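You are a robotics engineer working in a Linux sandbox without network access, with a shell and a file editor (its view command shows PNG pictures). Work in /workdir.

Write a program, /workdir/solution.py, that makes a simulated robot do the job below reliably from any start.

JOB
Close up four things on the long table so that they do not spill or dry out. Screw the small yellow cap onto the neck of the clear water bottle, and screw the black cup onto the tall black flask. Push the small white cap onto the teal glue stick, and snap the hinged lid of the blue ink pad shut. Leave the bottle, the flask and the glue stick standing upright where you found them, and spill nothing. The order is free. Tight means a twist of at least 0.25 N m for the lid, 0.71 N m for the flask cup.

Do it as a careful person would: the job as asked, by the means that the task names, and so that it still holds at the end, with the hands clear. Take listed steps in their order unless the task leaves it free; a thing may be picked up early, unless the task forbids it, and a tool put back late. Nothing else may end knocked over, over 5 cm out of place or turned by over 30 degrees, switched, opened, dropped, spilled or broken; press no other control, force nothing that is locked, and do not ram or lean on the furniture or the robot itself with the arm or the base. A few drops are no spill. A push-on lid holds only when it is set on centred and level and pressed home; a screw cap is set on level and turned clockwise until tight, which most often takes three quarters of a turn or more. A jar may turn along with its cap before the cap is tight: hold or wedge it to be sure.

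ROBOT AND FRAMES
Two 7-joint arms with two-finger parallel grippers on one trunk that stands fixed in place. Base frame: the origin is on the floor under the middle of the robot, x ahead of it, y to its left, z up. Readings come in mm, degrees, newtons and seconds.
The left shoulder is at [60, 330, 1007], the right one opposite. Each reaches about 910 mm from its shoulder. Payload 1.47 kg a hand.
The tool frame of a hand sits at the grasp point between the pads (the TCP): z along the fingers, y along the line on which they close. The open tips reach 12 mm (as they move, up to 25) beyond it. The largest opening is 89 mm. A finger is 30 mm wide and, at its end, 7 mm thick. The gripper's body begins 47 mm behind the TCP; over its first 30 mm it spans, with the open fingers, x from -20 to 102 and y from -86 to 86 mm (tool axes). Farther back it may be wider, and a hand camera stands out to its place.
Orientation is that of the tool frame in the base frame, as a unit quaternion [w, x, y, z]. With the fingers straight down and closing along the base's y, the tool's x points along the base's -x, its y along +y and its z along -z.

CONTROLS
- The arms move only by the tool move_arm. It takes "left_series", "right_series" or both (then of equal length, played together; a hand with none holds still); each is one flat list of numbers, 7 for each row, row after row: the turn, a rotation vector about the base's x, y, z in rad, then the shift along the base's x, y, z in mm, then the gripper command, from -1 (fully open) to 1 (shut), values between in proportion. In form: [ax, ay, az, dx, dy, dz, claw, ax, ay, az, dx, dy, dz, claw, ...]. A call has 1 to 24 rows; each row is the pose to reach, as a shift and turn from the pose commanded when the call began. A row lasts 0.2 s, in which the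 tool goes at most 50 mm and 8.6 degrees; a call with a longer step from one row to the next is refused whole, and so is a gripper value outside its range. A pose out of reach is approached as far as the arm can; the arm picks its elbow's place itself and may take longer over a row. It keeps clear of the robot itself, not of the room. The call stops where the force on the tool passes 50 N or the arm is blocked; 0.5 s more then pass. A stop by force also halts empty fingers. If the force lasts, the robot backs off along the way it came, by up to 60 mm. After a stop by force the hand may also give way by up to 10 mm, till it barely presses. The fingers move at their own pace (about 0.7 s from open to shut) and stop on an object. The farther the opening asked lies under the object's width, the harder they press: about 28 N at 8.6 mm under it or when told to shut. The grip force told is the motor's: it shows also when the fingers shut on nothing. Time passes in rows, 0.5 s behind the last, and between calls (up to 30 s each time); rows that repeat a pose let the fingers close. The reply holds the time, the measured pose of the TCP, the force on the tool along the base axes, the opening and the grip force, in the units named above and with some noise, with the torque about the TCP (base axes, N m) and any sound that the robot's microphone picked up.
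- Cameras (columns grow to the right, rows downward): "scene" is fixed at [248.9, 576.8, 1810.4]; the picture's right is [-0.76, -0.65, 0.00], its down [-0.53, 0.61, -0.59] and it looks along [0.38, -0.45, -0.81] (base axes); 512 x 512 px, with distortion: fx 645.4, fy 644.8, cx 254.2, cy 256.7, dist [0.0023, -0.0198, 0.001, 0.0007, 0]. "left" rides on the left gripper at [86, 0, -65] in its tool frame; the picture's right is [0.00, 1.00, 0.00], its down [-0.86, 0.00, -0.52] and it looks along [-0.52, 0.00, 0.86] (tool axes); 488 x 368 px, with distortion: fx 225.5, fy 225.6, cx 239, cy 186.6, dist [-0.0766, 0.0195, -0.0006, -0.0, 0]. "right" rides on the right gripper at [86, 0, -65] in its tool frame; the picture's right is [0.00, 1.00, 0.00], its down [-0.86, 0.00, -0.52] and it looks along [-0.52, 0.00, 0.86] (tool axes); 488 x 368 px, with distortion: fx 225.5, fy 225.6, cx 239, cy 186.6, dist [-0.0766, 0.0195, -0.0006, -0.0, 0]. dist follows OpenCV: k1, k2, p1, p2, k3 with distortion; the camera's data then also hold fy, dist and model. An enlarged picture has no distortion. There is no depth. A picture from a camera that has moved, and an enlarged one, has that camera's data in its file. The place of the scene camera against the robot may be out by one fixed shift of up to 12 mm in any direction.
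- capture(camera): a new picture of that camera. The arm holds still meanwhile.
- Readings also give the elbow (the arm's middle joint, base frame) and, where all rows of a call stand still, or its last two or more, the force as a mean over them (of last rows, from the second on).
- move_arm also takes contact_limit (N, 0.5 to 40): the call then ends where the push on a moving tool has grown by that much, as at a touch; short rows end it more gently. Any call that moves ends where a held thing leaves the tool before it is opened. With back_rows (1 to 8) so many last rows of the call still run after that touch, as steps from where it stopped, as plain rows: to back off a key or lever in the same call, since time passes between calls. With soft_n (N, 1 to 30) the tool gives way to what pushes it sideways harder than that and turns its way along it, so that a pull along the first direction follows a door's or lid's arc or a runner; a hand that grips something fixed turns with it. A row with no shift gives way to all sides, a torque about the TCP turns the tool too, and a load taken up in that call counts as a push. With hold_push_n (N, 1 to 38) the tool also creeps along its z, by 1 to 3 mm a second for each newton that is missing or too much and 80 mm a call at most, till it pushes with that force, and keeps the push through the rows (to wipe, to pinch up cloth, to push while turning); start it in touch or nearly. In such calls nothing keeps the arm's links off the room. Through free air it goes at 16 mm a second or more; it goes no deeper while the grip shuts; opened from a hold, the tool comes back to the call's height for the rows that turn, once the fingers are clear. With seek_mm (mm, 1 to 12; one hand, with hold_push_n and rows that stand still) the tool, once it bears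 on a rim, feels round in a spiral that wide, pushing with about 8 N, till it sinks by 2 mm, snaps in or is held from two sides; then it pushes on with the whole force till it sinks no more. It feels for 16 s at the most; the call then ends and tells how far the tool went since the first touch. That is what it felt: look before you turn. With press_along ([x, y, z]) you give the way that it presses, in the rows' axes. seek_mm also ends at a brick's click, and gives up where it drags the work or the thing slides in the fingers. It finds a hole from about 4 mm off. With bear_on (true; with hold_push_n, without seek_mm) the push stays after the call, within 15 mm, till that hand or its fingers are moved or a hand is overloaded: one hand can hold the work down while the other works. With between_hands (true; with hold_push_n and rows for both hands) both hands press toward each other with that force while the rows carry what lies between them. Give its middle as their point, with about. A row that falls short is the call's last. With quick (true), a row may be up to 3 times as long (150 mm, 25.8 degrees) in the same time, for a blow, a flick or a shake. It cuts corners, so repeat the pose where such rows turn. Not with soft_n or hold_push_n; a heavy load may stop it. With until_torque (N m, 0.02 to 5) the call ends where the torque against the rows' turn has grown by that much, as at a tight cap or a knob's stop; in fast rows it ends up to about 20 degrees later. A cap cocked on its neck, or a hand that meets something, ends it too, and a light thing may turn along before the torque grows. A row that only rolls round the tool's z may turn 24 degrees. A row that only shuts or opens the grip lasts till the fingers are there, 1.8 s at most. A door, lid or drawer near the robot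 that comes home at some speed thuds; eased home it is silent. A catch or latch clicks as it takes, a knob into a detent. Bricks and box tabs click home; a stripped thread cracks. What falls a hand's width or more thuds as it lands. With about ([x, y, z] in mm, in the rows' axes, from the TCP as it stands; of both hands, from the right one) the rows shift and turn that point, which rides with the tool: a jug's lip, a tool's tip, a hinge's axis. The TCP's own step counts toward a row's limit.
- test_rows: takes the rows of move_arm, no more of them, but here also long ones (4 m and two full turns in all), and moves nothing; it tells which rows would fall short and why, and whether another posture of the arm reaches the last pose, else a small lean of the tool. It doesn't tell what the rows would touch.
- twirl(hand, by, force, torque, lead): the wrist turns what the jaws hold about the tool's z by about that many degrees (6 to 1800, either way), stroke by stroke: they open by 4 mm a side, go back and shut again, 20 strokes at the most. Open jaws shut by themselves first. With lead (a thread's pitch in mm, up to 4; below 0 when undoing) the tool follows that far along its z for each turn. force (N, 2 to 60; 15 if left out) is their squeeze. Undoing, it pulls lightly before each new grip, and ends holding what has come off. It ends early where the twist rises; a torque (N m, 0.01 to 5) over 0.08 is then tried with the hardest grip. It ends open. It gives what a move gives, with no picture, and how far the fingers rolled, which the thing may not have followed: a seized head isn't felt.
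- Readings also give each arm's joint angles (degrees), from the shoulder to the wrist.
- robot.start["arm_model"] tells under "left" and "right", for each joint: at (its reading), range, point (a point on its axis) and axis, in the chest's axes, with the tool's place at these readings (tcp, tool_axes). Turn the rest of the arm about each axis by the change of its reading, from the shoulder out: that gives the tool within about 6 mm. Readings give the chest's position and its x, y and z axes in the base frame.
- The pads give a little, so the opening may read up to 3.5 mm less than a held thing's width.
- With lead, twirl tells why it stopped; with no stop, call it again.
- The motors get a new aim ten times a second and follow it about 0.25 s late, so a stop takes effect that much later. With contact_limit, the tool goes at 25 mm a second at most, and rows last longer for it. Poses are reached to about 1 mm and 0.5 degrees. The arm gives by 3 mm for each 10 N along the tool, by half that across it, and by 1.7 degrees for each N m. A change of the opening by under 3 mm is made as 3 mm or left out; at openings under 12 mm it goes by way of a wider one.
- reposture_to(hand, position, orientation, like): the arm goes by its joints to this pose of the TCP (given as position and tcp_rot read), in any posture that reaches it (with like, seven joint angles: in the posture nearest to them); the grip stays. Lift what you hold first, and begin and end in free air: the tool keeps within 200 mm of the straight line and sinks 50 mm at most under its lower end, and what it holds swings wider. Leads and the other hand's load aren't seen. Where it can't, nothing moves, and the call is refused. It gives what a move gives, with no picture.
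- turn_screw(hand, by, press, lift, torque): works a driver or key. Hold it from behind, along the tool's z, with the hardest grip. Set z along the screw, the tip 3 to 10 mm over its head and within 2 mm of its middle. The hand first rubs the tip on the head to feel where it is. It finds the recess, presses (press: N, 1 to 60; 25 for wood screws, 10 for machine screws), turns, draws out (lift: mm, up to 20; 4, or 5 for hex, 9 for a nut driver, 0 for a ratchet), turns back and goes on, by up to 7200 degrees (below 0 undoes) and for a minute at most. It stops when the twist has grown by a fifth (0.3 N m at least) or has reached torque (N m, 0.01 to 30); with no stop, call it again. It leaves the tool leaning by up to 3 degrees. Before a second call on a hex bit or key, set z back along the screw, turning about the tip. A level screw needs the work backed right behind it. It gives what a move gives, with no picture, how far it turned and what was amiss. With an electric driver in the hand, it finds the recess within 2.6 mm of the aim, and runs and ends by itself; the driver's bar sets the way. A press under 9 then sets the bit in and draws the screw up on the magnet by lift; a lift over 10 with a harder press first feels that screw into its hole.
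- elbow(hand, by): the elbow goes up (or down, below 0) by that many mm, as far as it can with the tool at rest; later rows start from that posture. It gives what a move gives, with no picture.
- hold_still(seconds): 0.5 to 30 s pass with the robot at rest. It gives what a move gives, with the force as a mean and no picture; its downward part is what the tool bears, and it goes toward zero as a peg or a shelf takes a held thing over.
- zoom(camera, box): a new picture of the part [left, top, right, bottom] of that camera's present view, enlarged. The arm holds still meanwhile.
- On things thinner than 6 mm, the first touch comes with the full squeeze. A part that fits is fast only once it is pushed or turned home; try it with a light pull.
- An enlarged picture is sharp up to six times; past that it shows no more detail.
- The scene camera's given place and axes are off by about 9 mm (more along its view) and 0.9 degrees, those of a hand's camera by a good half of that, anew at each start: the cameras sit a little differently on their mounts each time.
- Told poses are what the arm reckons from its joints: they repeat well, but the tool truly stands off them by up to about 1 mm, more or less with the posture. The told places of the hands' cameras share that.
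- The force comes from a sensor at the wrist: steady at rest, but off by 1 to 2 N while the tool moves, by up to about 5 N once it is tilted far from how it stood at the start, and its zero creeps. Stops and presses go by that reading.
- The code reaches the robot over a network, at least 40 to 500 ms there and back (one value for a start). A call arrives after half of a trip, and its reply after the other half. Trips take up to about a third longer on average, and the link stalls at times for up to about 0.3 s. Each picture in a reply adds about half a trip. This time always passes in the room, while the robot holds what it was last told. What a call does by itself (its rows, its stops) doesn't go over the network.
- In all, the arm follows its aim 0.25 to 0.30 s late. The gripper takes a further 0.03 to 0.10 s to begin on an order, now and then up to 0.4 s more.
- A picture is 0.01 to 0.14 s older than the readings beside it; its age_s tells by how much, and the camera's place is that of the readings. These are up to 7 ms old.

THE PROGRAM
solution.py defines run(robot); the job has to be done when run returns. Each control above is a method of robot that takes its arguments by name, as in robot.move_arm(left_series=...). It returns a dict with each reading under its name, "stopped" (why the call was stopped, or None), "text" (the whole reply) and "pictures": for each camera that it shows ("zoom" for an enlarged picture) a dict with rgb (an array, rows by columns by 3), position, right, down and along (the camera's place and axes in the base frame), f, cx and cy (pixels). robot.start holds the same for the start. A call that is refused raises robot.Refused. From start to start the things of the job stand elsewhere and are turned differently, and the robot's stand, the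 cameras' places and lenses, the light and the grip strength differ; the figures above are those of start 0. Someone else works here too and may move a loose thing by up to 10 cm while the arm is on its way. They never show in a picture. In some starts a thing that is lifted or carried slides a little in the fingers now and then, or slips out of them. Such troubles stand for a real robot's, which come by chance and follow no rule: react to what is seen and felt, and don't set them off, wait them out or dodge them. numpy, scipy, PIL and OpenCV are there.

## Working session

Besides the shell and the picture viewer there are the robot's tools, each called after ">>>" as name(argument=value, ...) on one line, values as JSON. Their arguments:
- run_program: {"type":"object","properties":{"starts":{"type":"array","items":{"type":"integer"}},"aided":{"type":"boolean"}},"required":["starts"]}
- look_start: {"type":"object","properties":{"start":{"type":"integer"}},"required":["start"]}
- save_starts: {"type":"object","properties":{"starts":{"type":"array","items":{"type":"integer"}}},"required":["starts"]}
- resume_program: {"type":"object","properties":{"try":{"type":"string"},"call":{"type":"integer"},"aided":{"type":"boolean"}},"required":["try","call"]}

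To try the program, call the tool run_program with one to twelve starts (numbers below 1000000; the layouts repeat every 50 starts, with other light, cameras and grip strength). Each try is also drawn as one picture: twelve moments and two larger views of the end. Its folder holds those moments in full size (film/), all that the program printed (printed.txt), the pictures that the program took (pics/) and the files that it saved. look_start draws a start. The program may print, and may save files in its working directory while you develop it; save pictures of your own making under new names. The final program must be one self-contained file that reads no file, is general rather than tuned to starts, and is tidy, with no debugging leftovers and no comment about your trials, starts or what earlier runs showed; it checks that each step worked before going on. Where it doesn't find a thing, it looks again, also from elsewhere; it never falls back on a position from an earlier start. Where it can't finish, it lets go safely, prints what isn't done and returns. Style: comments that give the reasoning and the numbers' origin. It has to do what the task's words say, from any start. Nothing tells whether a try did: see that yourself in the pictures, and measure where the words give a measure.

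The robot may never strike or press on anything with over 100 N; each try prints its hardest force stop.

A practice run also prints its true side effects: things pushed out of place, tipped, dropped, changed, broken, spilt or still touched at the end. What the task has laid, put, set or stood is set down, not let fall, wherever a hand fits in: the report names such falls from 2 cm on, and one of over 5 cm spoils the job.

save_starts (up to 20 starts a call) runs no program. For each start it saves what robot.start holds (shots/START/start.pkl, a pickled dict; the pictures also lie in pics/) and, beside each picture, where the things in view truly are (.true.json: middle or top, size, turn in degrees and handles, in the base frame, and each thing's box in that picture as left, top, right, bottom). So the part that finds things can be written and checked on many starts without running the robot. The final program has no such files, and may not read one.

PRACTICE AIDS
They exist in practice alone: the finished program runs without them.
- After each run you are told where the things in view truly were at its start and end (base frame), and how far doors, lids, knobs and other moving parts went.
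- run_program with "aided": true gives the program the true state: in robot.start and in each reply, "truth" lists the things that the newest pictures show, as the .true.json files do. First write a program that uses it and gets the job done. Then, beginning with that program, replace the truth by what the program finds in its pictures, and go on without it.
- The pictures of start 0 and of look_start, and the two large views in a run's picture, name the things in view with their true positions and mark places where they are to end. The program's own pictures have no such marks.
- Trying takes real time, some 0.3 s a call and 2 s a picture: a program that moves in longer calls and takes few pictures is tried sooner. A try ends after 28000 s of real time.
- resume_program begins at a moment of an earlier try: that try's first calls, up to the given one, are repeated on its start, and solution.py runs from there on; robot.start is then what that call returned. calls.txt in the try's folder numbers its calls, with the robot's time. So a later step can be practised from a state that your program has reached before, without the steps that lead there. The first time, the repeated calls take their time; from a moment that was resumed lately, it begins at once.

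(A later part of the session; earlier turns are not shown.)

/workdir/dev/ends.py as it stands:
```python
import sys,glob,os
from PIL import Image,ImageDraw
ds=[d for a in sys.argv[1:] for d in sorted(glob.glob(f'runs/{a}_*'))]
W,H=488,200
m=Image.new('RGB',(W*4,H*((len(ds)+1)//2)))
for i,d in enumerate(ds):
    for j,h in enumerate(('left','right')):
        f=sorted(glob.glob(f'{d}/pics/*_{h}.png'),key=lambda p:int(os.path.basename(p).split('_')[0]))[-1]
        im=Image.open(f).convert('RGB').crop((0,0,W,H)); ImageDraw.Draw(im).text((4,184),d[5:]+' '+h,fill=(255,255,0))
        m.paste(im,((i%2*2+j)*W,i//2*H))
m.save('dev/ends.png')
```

>>> run_program(starts=[121,122,123,124,125,126,127,128,129,130,131,132], aided=false)

```text
start 121: the program ran to its end; ended at 405 s after 210 calls; force stops 0; side effects: none; picture: runs/047_start121/film.png
truly, at the start (base frame, mm): water bottle middle [524.0, 196.0, 826.0], turned 25.0 degrees; vacuum flask middle [493.0, -300.0, 846.0], turned 115.0 degrees; glue stick middle [681.0, -116.0, 764.0], turned -126.0 degrees; ink pad lid middle [617.0, -110.0, 764.0], turned to 100.0 degrees (shut 0.0, open 174.0)
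truly, at the end (base frame, mm): water bottle middle [524.0, 196.0, 826.0], turned 25.0 degrees; vacuum flask middle [493.0, -300.0, 846.0], turned 114.0 degrees; glue stick middle [682.0, -116.0, 764.0], turned -126.0 degrees; ink pad lid middle [571.0, -109.0, 734.0], turned to -0.0 degrees (shut 0.0, open 174.0); flask cup middle [493.0, -300.0, 952.0], turned -142.0 degrees; lid middle [524.0, 196.0, 930.0], turned -119.0 degrees
truly, parts that move: ink pad lid turns from 0 (shut) to 174 (open) degrees: 100 at the start, -0 to 100 on the way, -0 at the end; kitchen scale tare button slides from 0 (shut) to 2 (open) mm: -0 at the start, -0 to -0 on the way, -0 at the end; dial turns from 0 (shut) to 355 (open) degrees: 0 at the start, 0 to 0 on the way, 0 at the end
The lid of the ink pad is shut.
The yellow cap is on the water bottle, tight with 0.41 N m.
The black cup is on the flask, tight with 0.97 N m.
The white cap is pressed home on the glue stick.
All four are closed and in their places.

start 122: the program ran to its end; ended at 497 s after 281 calls; force stops 0; side effects: none; picture: runs/047_start122/film.png
truly, at the start (base frame, mm): water bottle middle [726.0, 463.0, 826.0], turned 172.0 degrees; vacuum flask middle [618.0, -281.0, 846.0], turned -91.0 degrees; glue stick middle [736.0, -81.0, 764.0], turned 165.0 degrees; ink pad lid middle [667.0, -110.0, 764.0], turned to 100.0 degrees (shut 0.0, open 174.0)
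truly, at the end (base frame, mm): water bottle middle [727.0, 461.0, 826.0], turned 171.0 degrees; vacuum flask middle [618.0, -281.0, 846.0], turned -92.0 degrees; glue stick middle [737.0, -81.0, 764.0], turned 165.0 degrees; ink pad lid middle [620.0, -110.0, 734.0], turned to -0.0 degrees (shut 0.0, open 174.0); flask cup middle [618.0, -281.0, 952.0], turned -127.0 degrees; lid middle [727.0, 461.0, 930.0], turned -85.0 degrees
truly, parts that move: ink pad lid turns from 0 (shut) to 174 (open) degrees: 100 at the start, -0 to 100 on the way, -0 at the end; kitchen scale tare button slides from 0 (shut) to 2 (open) mm: -0 at the start, -0 to -0 on the way, -0 at the end; dial turns from 0 (shut) to 355 (open) degrees: 0 at the start, 0 to 0 on the way, 0 at the end
The lid of the ink pad is shut.
The white cap is pressed home on the glue stick.
The yellow cap is on the water bottle, tight with 0.41 N m.
The black cup is on the flask, tight with 0.98 N m.
All four are closed and in their places.

start 123: the program ran to its end; ended at 594 s after 329 calls; force stops 0; side effects: none; picture: runs/047_start123/film.png
truly, at the start (base frame, mm): water bottle middle [680.0, 160.0, 826.0], turned 162.0 degrees; vacuum flask middle [801.0, -87.0, 846.0], turned 142.0 degrees; glue stick middle [709.0, -118.0, 764.0], turned 89.0 degrees; ink pad lid middle [667.0, -110.0, 764.0], turned to 100.0 degrees (shut 0.0, open 174.0)
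truly, at the end (base frame, mm): water bottle middle [679.0, 160.0, 826.0], turned 168.0 degrees; vacuum flask middle [801.0, -86.0, 846.0], turned 137.0 degrees; glue stick middle [710.0, -119.0, 764.0], turned 89.0 degrees; ink pad lid middle [621.0, -110.0, 734.0], turned to -0.0 degrees (shut 0.0, open 174.0); lid middle [679.0, 160.0, 930.0], turned -92.0 degrees
truly, parts that move: ink pad lid turns from 0 (shut) to 174 (open) degrees: 100 at the start, -0 to 100 on the way, -0 at the end; kitchen scale tare button slides from 0 (shut) to 2 (open) mm: -0 at the start, -0 to -0 on the way, -0 at the end; dial turns from 0 (shut) to 355 (open) degrees: 0 at the start, 0 to 0 on the way, 0 at the end
The yellow cap is on the water bottle, tight with 0.40 N m.
The black cup is on the flask, tight with 0.96 N m.
The lid of the ink pad is shut.
The white cap is pressed home on the glue stick.
All four are closed and in their places.

start 124: the program ran to its end; ended at 416 s after 240 calls; force stops 0; side effects: none; picture: runs/047_start124/film.png
truly, at the start (base frame, mm): water bottle middle [545.0, 204.0, 826.0], turned 104.0 degrees; vacuum flask middle [476.0, -222.0, 846.0], turned 9.0 degrees; glue stick middle [339.0, 225.0, 764.0], turned -31.0 degrees; ink pad lid middle [417.0, -110.0, 764.0], turned to 100.0 degrees (shut 0.0, open 174.0); glue stick cap middle [330.0, 110.0, 734.0], turned -90.0 degrees; lid middle [350.0, 370.0, 726.0], turned -90.0 degrees
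truly, at the end (base frame, mm): water bottle middle [545.0, 204.0, 826.0], turned 105.0 degrees; vacuum flask middle [475.0, -222.0, 846.0], turned 8.0 degrees; glue stick middle [339.0, 226.0, 764.0], turned -31.0 degrees; ink pad lid middle [371.0, -109.0, 734.0], turned to -0.0 degrees (shut 0.0, open 174.0); flask cup middle [475.0, -222.0, 952.0], turned -13.0 degrees; lid middle [545.0, 204.0, 930.0], turned -96.0 degrees
truly, parts that move: ink pad lid turns from 0 (shut) to 174 (open) degrees: 100 at the start, -0 to 100 on the way, -0 at the end; purple lid three-dot clip turns from 90 (shut) to 0 (open) degrees: 12 at the start, 12 to 12 on the way, 12 at the end; dial turns from 0 (shut) to 355 (open) degrees: 0 at the start, 0 to 0 on the way, 0 at the end
The white cap is pressed home on the glue stick.
The lid of the ink pad is shut.
Trouble: stopped in row 6 (left hand): the held thing left the tool; the commanded pose is now the measured one
The yellow cap is on the water bottle, tight with 0.44 N m.
The black cup is on the flask, tight with 1.08 N m.
All four are closed and in their places.

start 125: the program ran to its end; ended at 574 s after 293 calls; force stops 0; side effects: none; picture: runs/047_start125/film.png
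truly, at the start (base frame, mm): water bottle middle [576.0, 282.0, 826.0], turned 46.0 degrees; vacuum flask middle [745.0, -290.0, 846.0], turned 23.0 degrees; glue stick middle [531.0, -38.0, 764.0], turned -154.0 degrees; ink pad lid middle [667.0, -60.0, 764.0], turned to 100.0 degrees (shut 0.0, open 174.0)
truly, at the end (base frame, mm): water bottle middle [576.0, 282.0, 826.0], turned 46.0 degrees; vacuum flask middle [745.0, -292.0, 846.0], turned 9.0 degrees; glue stick middle [532.0, -39.0, 764.0], turned -154.0 degrees; ink pad lid middle [621.0, -60.0, 734.0], turned to -0.0 degrees (shut 0.0, open 174.0); lid middle [576.0, 282.0, 930.0], turned -87.0 degrees; flask cup middle [745.0, -292.0, 952.0], turned -63.0 degrees
truly, parts that move: ink pad lid turns from 0 (shut) to 174 (open) degrees: 100 at the start, -0 to 100 on the way, -0 at the end; kitchen scale tare button slides from 0 (shut) to 2 (open) mm: -0 at the start, -0 to -0 on the way, -0 at the end; dial turns from 0 (shut) to 355 (open) degrees: 0 at the start, 0 to 0 on the way, 0 at the end
The white cap is pressed home on the glue stick.
The lid of the ink pad is shut.
The yellow cap is on the water bottle, tight with 0.41 N m.
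Trouble: the flask is not where it was
The black cup is on the flask, tight with 0.80 N m.
All four are closed and in their places.

start 126: the program ran to its end; ended at 558 s after 317 calls; force stops 0; side effects: none; picture: runs/047_start126/film.png
truly, at the start (base frame, mm): water bottle middle [660.0, 359.0, 826.0], turned -93.0 degrees; vacuum flask middle [557.0, -287.0, 846.0], turned 34.0 degrees; glue stick middle [568.0, 181.0, 764.0], turned -82.0 degrees; ink pad lid middle [567.0, -60.0, 764.0], turned to 100.0 degrees (shut 0.0, open 174.0); ink pad middle [520.0, -60.0, 725.0], turned -90.0 degrees; kitchen scale tare button middle [464.0, 760.0, 739.0], slid to -0.0 (shut 0.0, open 2.0); flask cup middle [480.0, -394.0, 753.0], turned -90.0 degrees
truly, at the end (base frame, mm): water bottle middle [660.0, 359.0, 826.0], turned -93.0 degrees; vacuum flask middle [554.0, -286.0, 846.0], turned 34.0 degrees; glue stick middle [569.0, 181.0, 764.0], turned -82.0 degrees; ink pad lid middle [520.0, -60.0, 734.0], turned to -0.0 degrees (shut 0.0, open 174.0); flask cup middle [554.0, -286.0, 952.0], turned -73.0 degrees; lid middle [660.0, 359.0, 930.0], turned -90.0 degrees
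truly, parts that move: ink pad lid turns from 0 (shut) to 174 (open) degrees: 100 at the start, -0 to 100 on the way, -0 at the end; kitchen scale tare button slides from 0 (shut) to 2 (open) mm: -0 at the start, -0 to -0 on the way, -0 at the end; dial turns from 0 (shut) to 355 (open) degrees: 0 at the start, 0 to 0 on the way, 0 at the end
The lid of the ink pad is shut.
The white cap is pressed home on the glue stick.
The yellow cap is on the water bottle, tight with 0.46 N m.
The black cup is on the flask, tight with 0.98 N m.
All four are closed and in their places.

start 127: the program ran to its end; ended at 581 s after 338 calls; force stops 0; side effects: none; picture: runs/047_start127/film.png
truly, at the start (base frame, mm): water bottle middle [675.0, 561.0, 826.0], turned -154.0 degrees; vacuum flask middle [710.0, -286.0, 846.0], turned 174.0 degrees; glue stick middle [649.0, 280.0, 764.0], turned -139.0 degrees; ink pad lid middle [667.0, -10.0, 764.0], turned to 100.0 degrees (shut 0.0, open 174.0)
truly, at the end (base frame, mm): water bottle middle [675.0, 562.0, 826.0], turned -153.0 degrees; vacuum flask middle [709.0, -285.0, 846.0], turned 174.0 degrees; glue stick middle [648.0, 280.0, 764.0], turned -138.0 degrees; ink pad lid middle [621.0, -11.0, 734.0], turned to -0.0 degrees (shut 0.0, open 174.0); flask cup middle [709.0, -285.0, 952.0], turned -107.0 degrees; lid middle [675.0, 562.0, 930.0], turned -89.0 degrees
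truly, parts that move: ink pad lid turns from 0 (shut) to 174 (open) degrees: 100 at the start, -0 to 100 on the way, -0 at the end; kitchen scale tare button slides from 0 (shut) to 2 (open) mm: -0 at the start, -0 to -0 on the way, -0 at the end; dial turns from 0 (shut) to 355 (open) degrees: 0 at the start, 0 to 0 on the way, 0 at the end
The white cap is pressed home on the glue stick.
The lid of the ink pad is shut.
The yellow cap is on the water bottle, tight with 0.41 N m.
The black cup is on the flask, tight with 1.01 N m.
All four are closed and in their places.

start 128: the program ran to its end; ended at 772 s after 387 calls; force stops 0; side effects: none; picture: runs/047_start128/film.png
truly, at the start (base frame, mm): water bottle middle [796.0, 245.0, 826.0], turned 119.0 degrees; vacuum flask middle [701.0, -384.0, 846.0], turned 39.0 degrees; glue stick middle [687.0, 90.0, 764.0], turned -32.0 degrees; ink pad lid middle [667.0, -10.0, 764.0], turned to 100.0 degrees (shut 0.0, open 174.0)
truly, at the end (base frame, mm): water bottle middle [795.0, 245.0, 826.0], turned 124.0 degrees; vacuum flask middle [700.0, -383.0, 846.0], turned 47.0 degrees; glue stick middle [687.0, 89.0, 764.0], turned -31.0 degrees; ink pad lid middle [621.0, -11.0, 734.0], turned to -0.0 degrees (shut 0.0, open 174.0); flask cup middle [700.0, -383.0, 952.0], turned -82.0 degrees
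truly, parts that move: ink pad lid turns from 0 (shut) to 174 (open) degrees: 100 at the start, -0 to 100 on the way, -0 at the end; kitchen scale tare button slides from 0 (shut) to 2 (open) mm: -0 at the start, -0 to -0 on the way, -0 at the end; dial turns from 0 (shut) to 355 (open) degrees: 0 at the start, 0 to 0 on the way, 0 at the end
The lid of the ink pad is shut.
The white cap is pressed home on the glue stick.
Trouble: stopped in row 10 (left hand): the held thing left the tool; the commanded pose is now the measured one
The yellow cap is on the water bottle, tight with 0.41 N m.
The black cup is on the flask, tight with 1.00 N m.
Trouble: the flask no longer hangs free
All four are closed and in their places.

start 129: the program ran to its end; ended at 533 s after 313 calls; force stops 0; side effects: none; picture: runs/047_start129/film.png
truly, at the start (base frame, mm): water bottle middle [700.0, 178.0, 826.0], turned 16.0 degrees; vacuum flask middle [769.0, -401.0, 846.0], turned -24.0 degrees; glue stick middle [652.0, 94.0, 764.0], turned -69.0 degrees; ink pad lid middle [667.0, -10.0, 764.0], turned to 100.0 degrees (shut 0.0, open 174.0)
truly, at the end (base frame, mm): water bottle middle [700.0, 178.0, 826.0], turned 18.0 degrees; vacuum flask middle [767.0, -403.0, 846.0], turned -28.0 degrees; glue stick middle [652.0, 94.0, 764.0], turned -69.0 degrees; ink pad lid middle [620.0, -10.0, 734.0], turned to -0.0 degrees (shut 0.0, open 174.0); flask cup middle [767.0, -403.0, 952.0], turned -58.0 degrees; lid middle [700.0, 178.0, 930.0], turned -98.0 degrees
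truly, parts that move: ink pad lid turns from 0 (shut) to 174 (open) degrees: 100 at the start, -0 to 100 on the way, -0 at the end; kitchen scale tare button slides from 0 (shut) to 2 (open) mm: -0 at the start, -0 to -0 on the way, -0 at the end; dial turns from 0 (shut) to 355 (open) degrees: 0 at the start, 0 to 0 on the way, 0 at the end
The lid of the ink pad is shut.
The white cap is pressed home on the glue stick.
The yellow cap is on the water bottle, tight with 0.40 N m.
The black cup is on the flask, tight with 1.02 N m.
All four are closed and in their places.

start 130: the program ran to its end; ended at 496 s after 278 calls; force stops 0; side effects: none; picture: runs/047_start130/film.png
truly, at the start (base frame, mm): water bottle middle [586.0, -6.0, 826.0], turned -86.0 degrees; vacuum flask middle [728.0, -391.0, 846.0], turned 31.0 degrees; glue stick middle [690.0, -186.0, 764.0], turned -46.0 degrees; ink pad lid middle [667.0, -110.0, 764.0], turned to 100.0 degrees (shut 0.0, open 174.0)
truly, at the end (base frame, mm): water bottle middle [586.0, -6.0, 826.0], turned -86.0 degrees; vacuum flask middle [729.0, -393.0, 846.0], turned 15.0 degrees; glue stick middle [691.0, -186.0, 764.0], turned -47.0 degrees; ink pad lid middle [621.0, -109.0, 734.0], turned to -0.0 degrees (shut 0.0, open 174.0); flask cup middle [729.0, -393.0, 952.0], turned -76.0 degrees
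truly, parts that move: ink pad lid turns from 0 (shut) to 174 (open) degrees: 100 at the start, -0 to 100 on the way, -0 at the end; kitchen scale tare button slides from 0 (shut) to 2 (open) mm: -0 at the start, -0 to -0 on the way, -0 at the end; dial turns from 0 (shut) to 355 (open) degrees: 0 at the start, 0 to 0 on the way, 0 at the end
The lid of the ink pad is shut.
The white cap is pressed home on the glue stick.
The yellow cap is on the water bottle, tight with 0.39 N m.
The black cup is on the flask, tight with 0.93 N m.
All four are closed and in their places.

start 131: the program ran to its end; ended at 606 s after 330 calls; force stops 0; side effects: none; picture: runs/047_start131/film.png
truly, at the start (base frame, mm): water bottle middle [731.0, 210.0, 826.0], turned -151.0 degrees; vacuum flask middle [751.0, -88.0, 846.0], turned -123.0 degrees; glue stick middle [585.0, 311.0, 764.0], turned 126.0 degrees; ink pad lid middle [667.0, -60.0, 764.0], turned to 100.0 degrees (shut 0.0, open 174.0)
truly, at the end (base frame, mm): water bottle middle [729.0, 212.0, 826.0], turned -151.0 degrees; vacuum flask middle [752.0, -87.0, 846.0], turned -133.0 degrees; glue stick middle [585.0, 311.0, 764.0], turned 126.0 degrees; ink pad lid middle [619.0, -60.0, 734.0], turned to -0.0 degrees (shut 0.0, open 174.0)
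truly, parts that move: ink pad lid turns from 0 (shut) to 174 (open) degrees: 100 at the start, -0 to 100 on the way, -0 at the end; kitchen scale tare button slides from 0 (shut) to 2 (open) mm: -0 at the start, -0 to -0 on the way, -0 at the end; dial turns from 0 (shut) to 355 (open) degrees: 0 at the start, 0 to 0 on the way, 0 at the end
The white cap is pressed home on the glue stick.
The lid of the ink pad is shut.
The yellow cap is on the water bottle, tight with 0.39 N m.
The black cup is on the flask, tight with 1.06 N m.
All four are closed and in their places.

start 132: the program ran to its end; ended at 682 s after 341 calls; force stops 0; side effects: none; picture: runs/047_start132/film.png
truly, at the start (base frame, mm): water bottle middle [709.0, 69.0, 826.0], turned 170.0 degrees; vacuum flask middle [756.0, -299.0, 846.0], turned 50.0 degrees; glue stick middle [699.0, -82.0, 764.0], turned 85.0 degrees; ink pad lid middle [667.0, -60.0, 764.0], turned to 100.0 degrees (shut 0.0, open 174.0)
truly, at the end (base frame, mm): water bottle middle [711.0, 68.0, 826.0], turned 170.0 degrees; vacuum flask middle [754.0, -298.0, 846.0], turned 44.0 degrees; glue stick middle [700.0, -82.0, 764.0], turned 85.0 degrees; ink pad lid middle [620.0, -60.0, 734.0], turned to -0.0 degrees (shut 0.0, open 174.0); flask cup middle [754.0, -298.0, 952.0], turned -69.0 degrees
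truly, parts that move: ink pad lid turns from 0 (shut) to 174 (open) degrees: 100 at the start, -0 to 100 on the way, -0 at the end; kitchen scale tare button slides from 0 (shut) to 2 (open) mm: -0 at the start, -0 to -0 on the way, -0 at the end; dial turns from 0 (shut) to 355 (open) degrees: 0 at the start, 0 to 0 on the way, 0 at the end
The lid of the ink pad is shut.
The white cap is pressed home on the glue stick.
The yellow cap is on the water bottle, tight with 0.38 N m.
The black cup is on the flask, tight with 0.91 N m.
All four are closed and in their places.
```

```bash
cd /workdir && python dev/ends.py 047; cmp solution.py runs/047_start132/solution.py && echo "solution.py is the tested file"; grep -c -E "development only|USE_TRUTH|pickle" solution.py; awk 'length>120' solution.py | wc -l; tail -8 solution.py
```

```text
solution.py is the tested file
0
0

def run(robot):
    job = Job(robot)
    job.attempt(job.work)
    undone = [f"the {WORDS[name]} is not closed" for name in ("pad", *CAPS) if name not in job.shut]
    undone += [f"the {WORDS[name]} is not seen standing" for name in CAPS if name not in job.place]
    undone += [f"the {WORDS[name]} is not back in its place" for name in job.home]
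    print("Not done: " + "; ".join(undone) + "." if undone else "All four are closed and in their places.")
```

View /workdir/dev/ends.png

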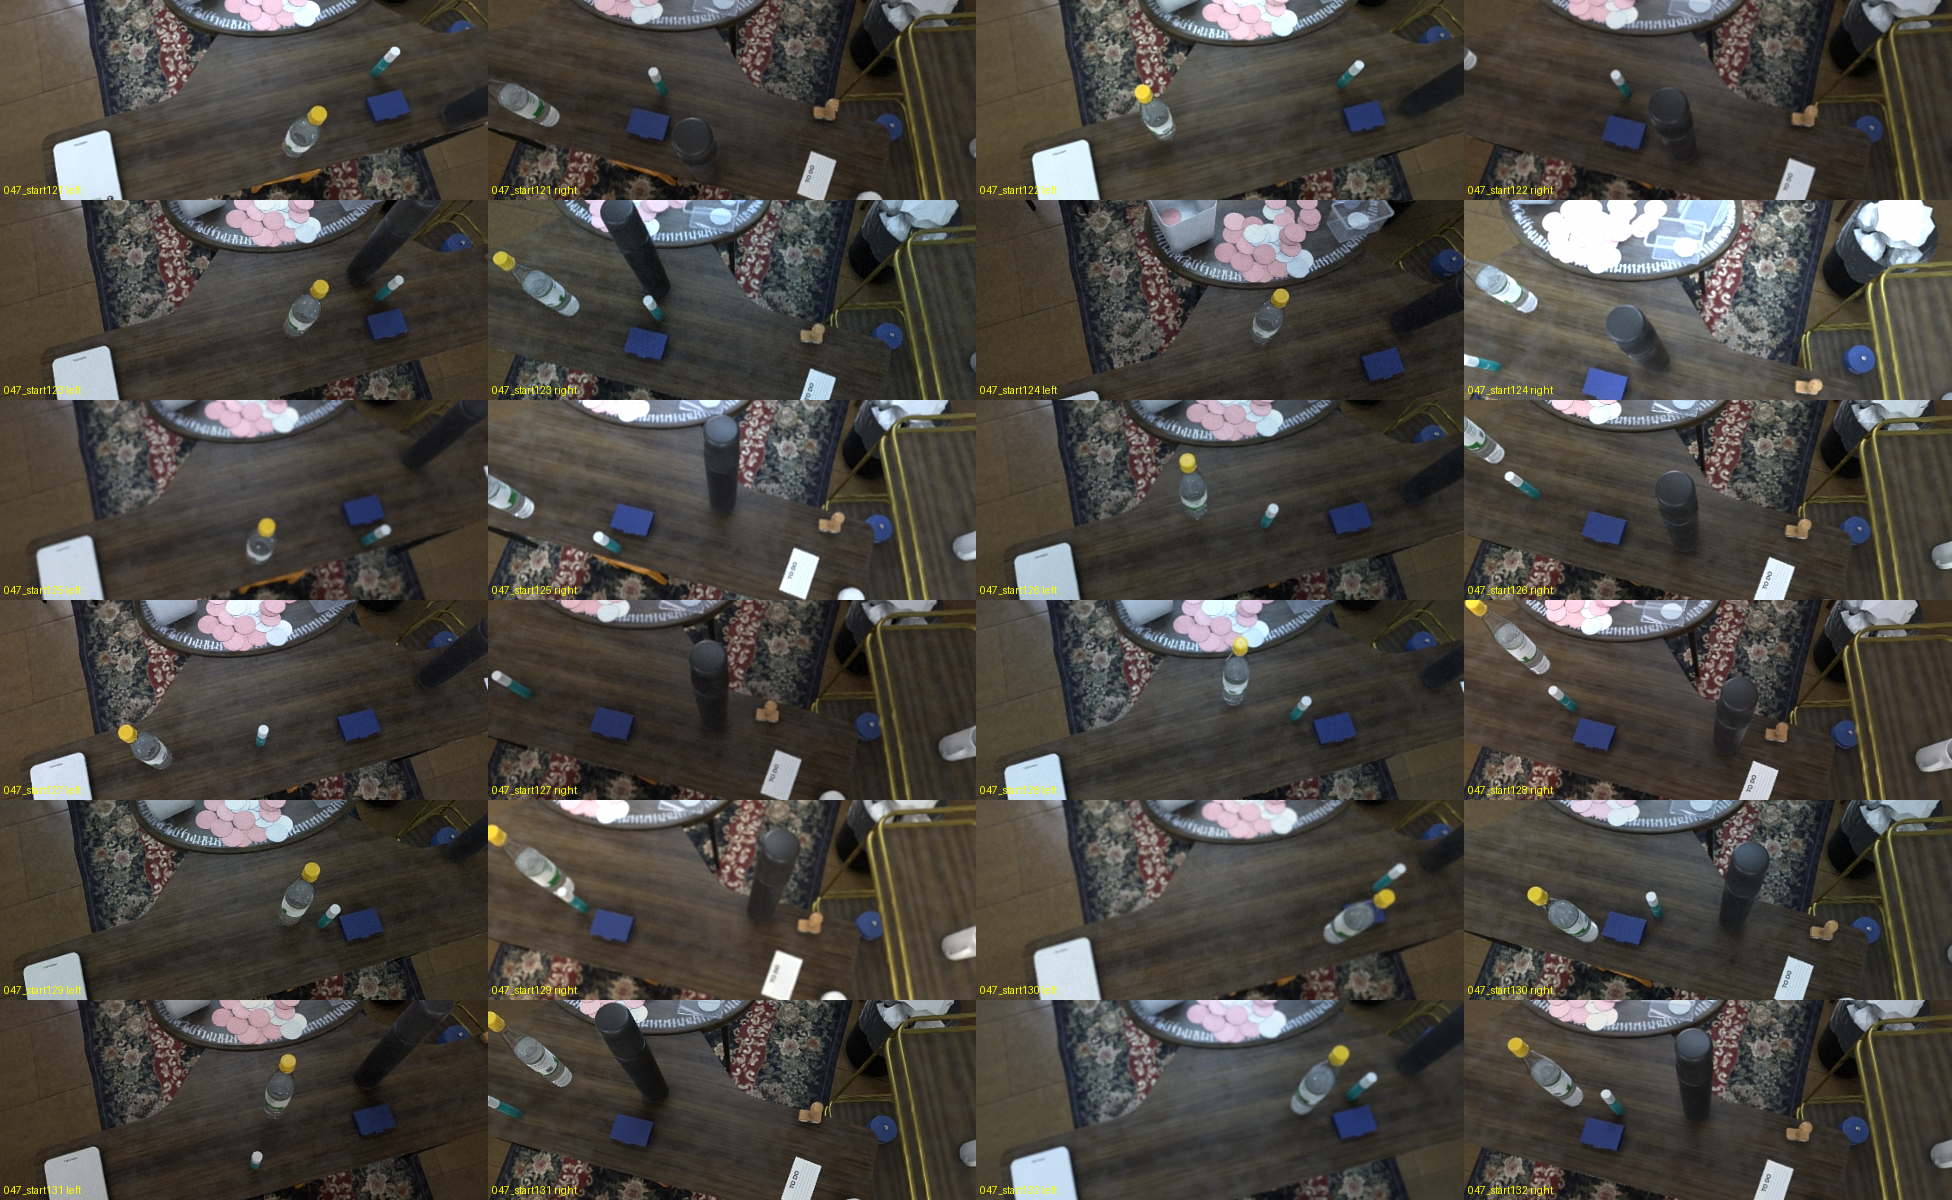

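View /workdir/runs/047_start124/film.png

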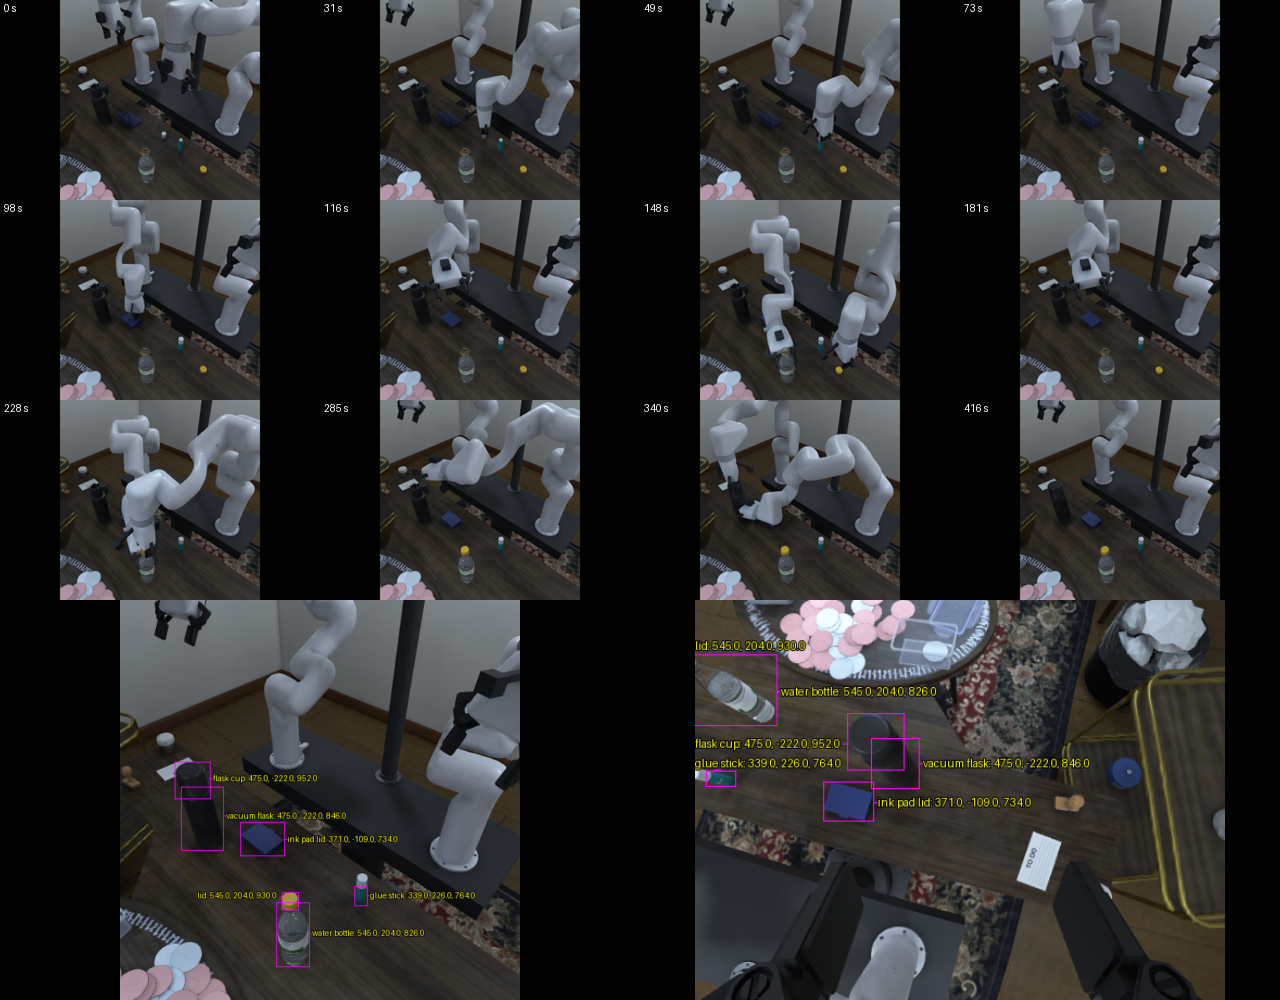

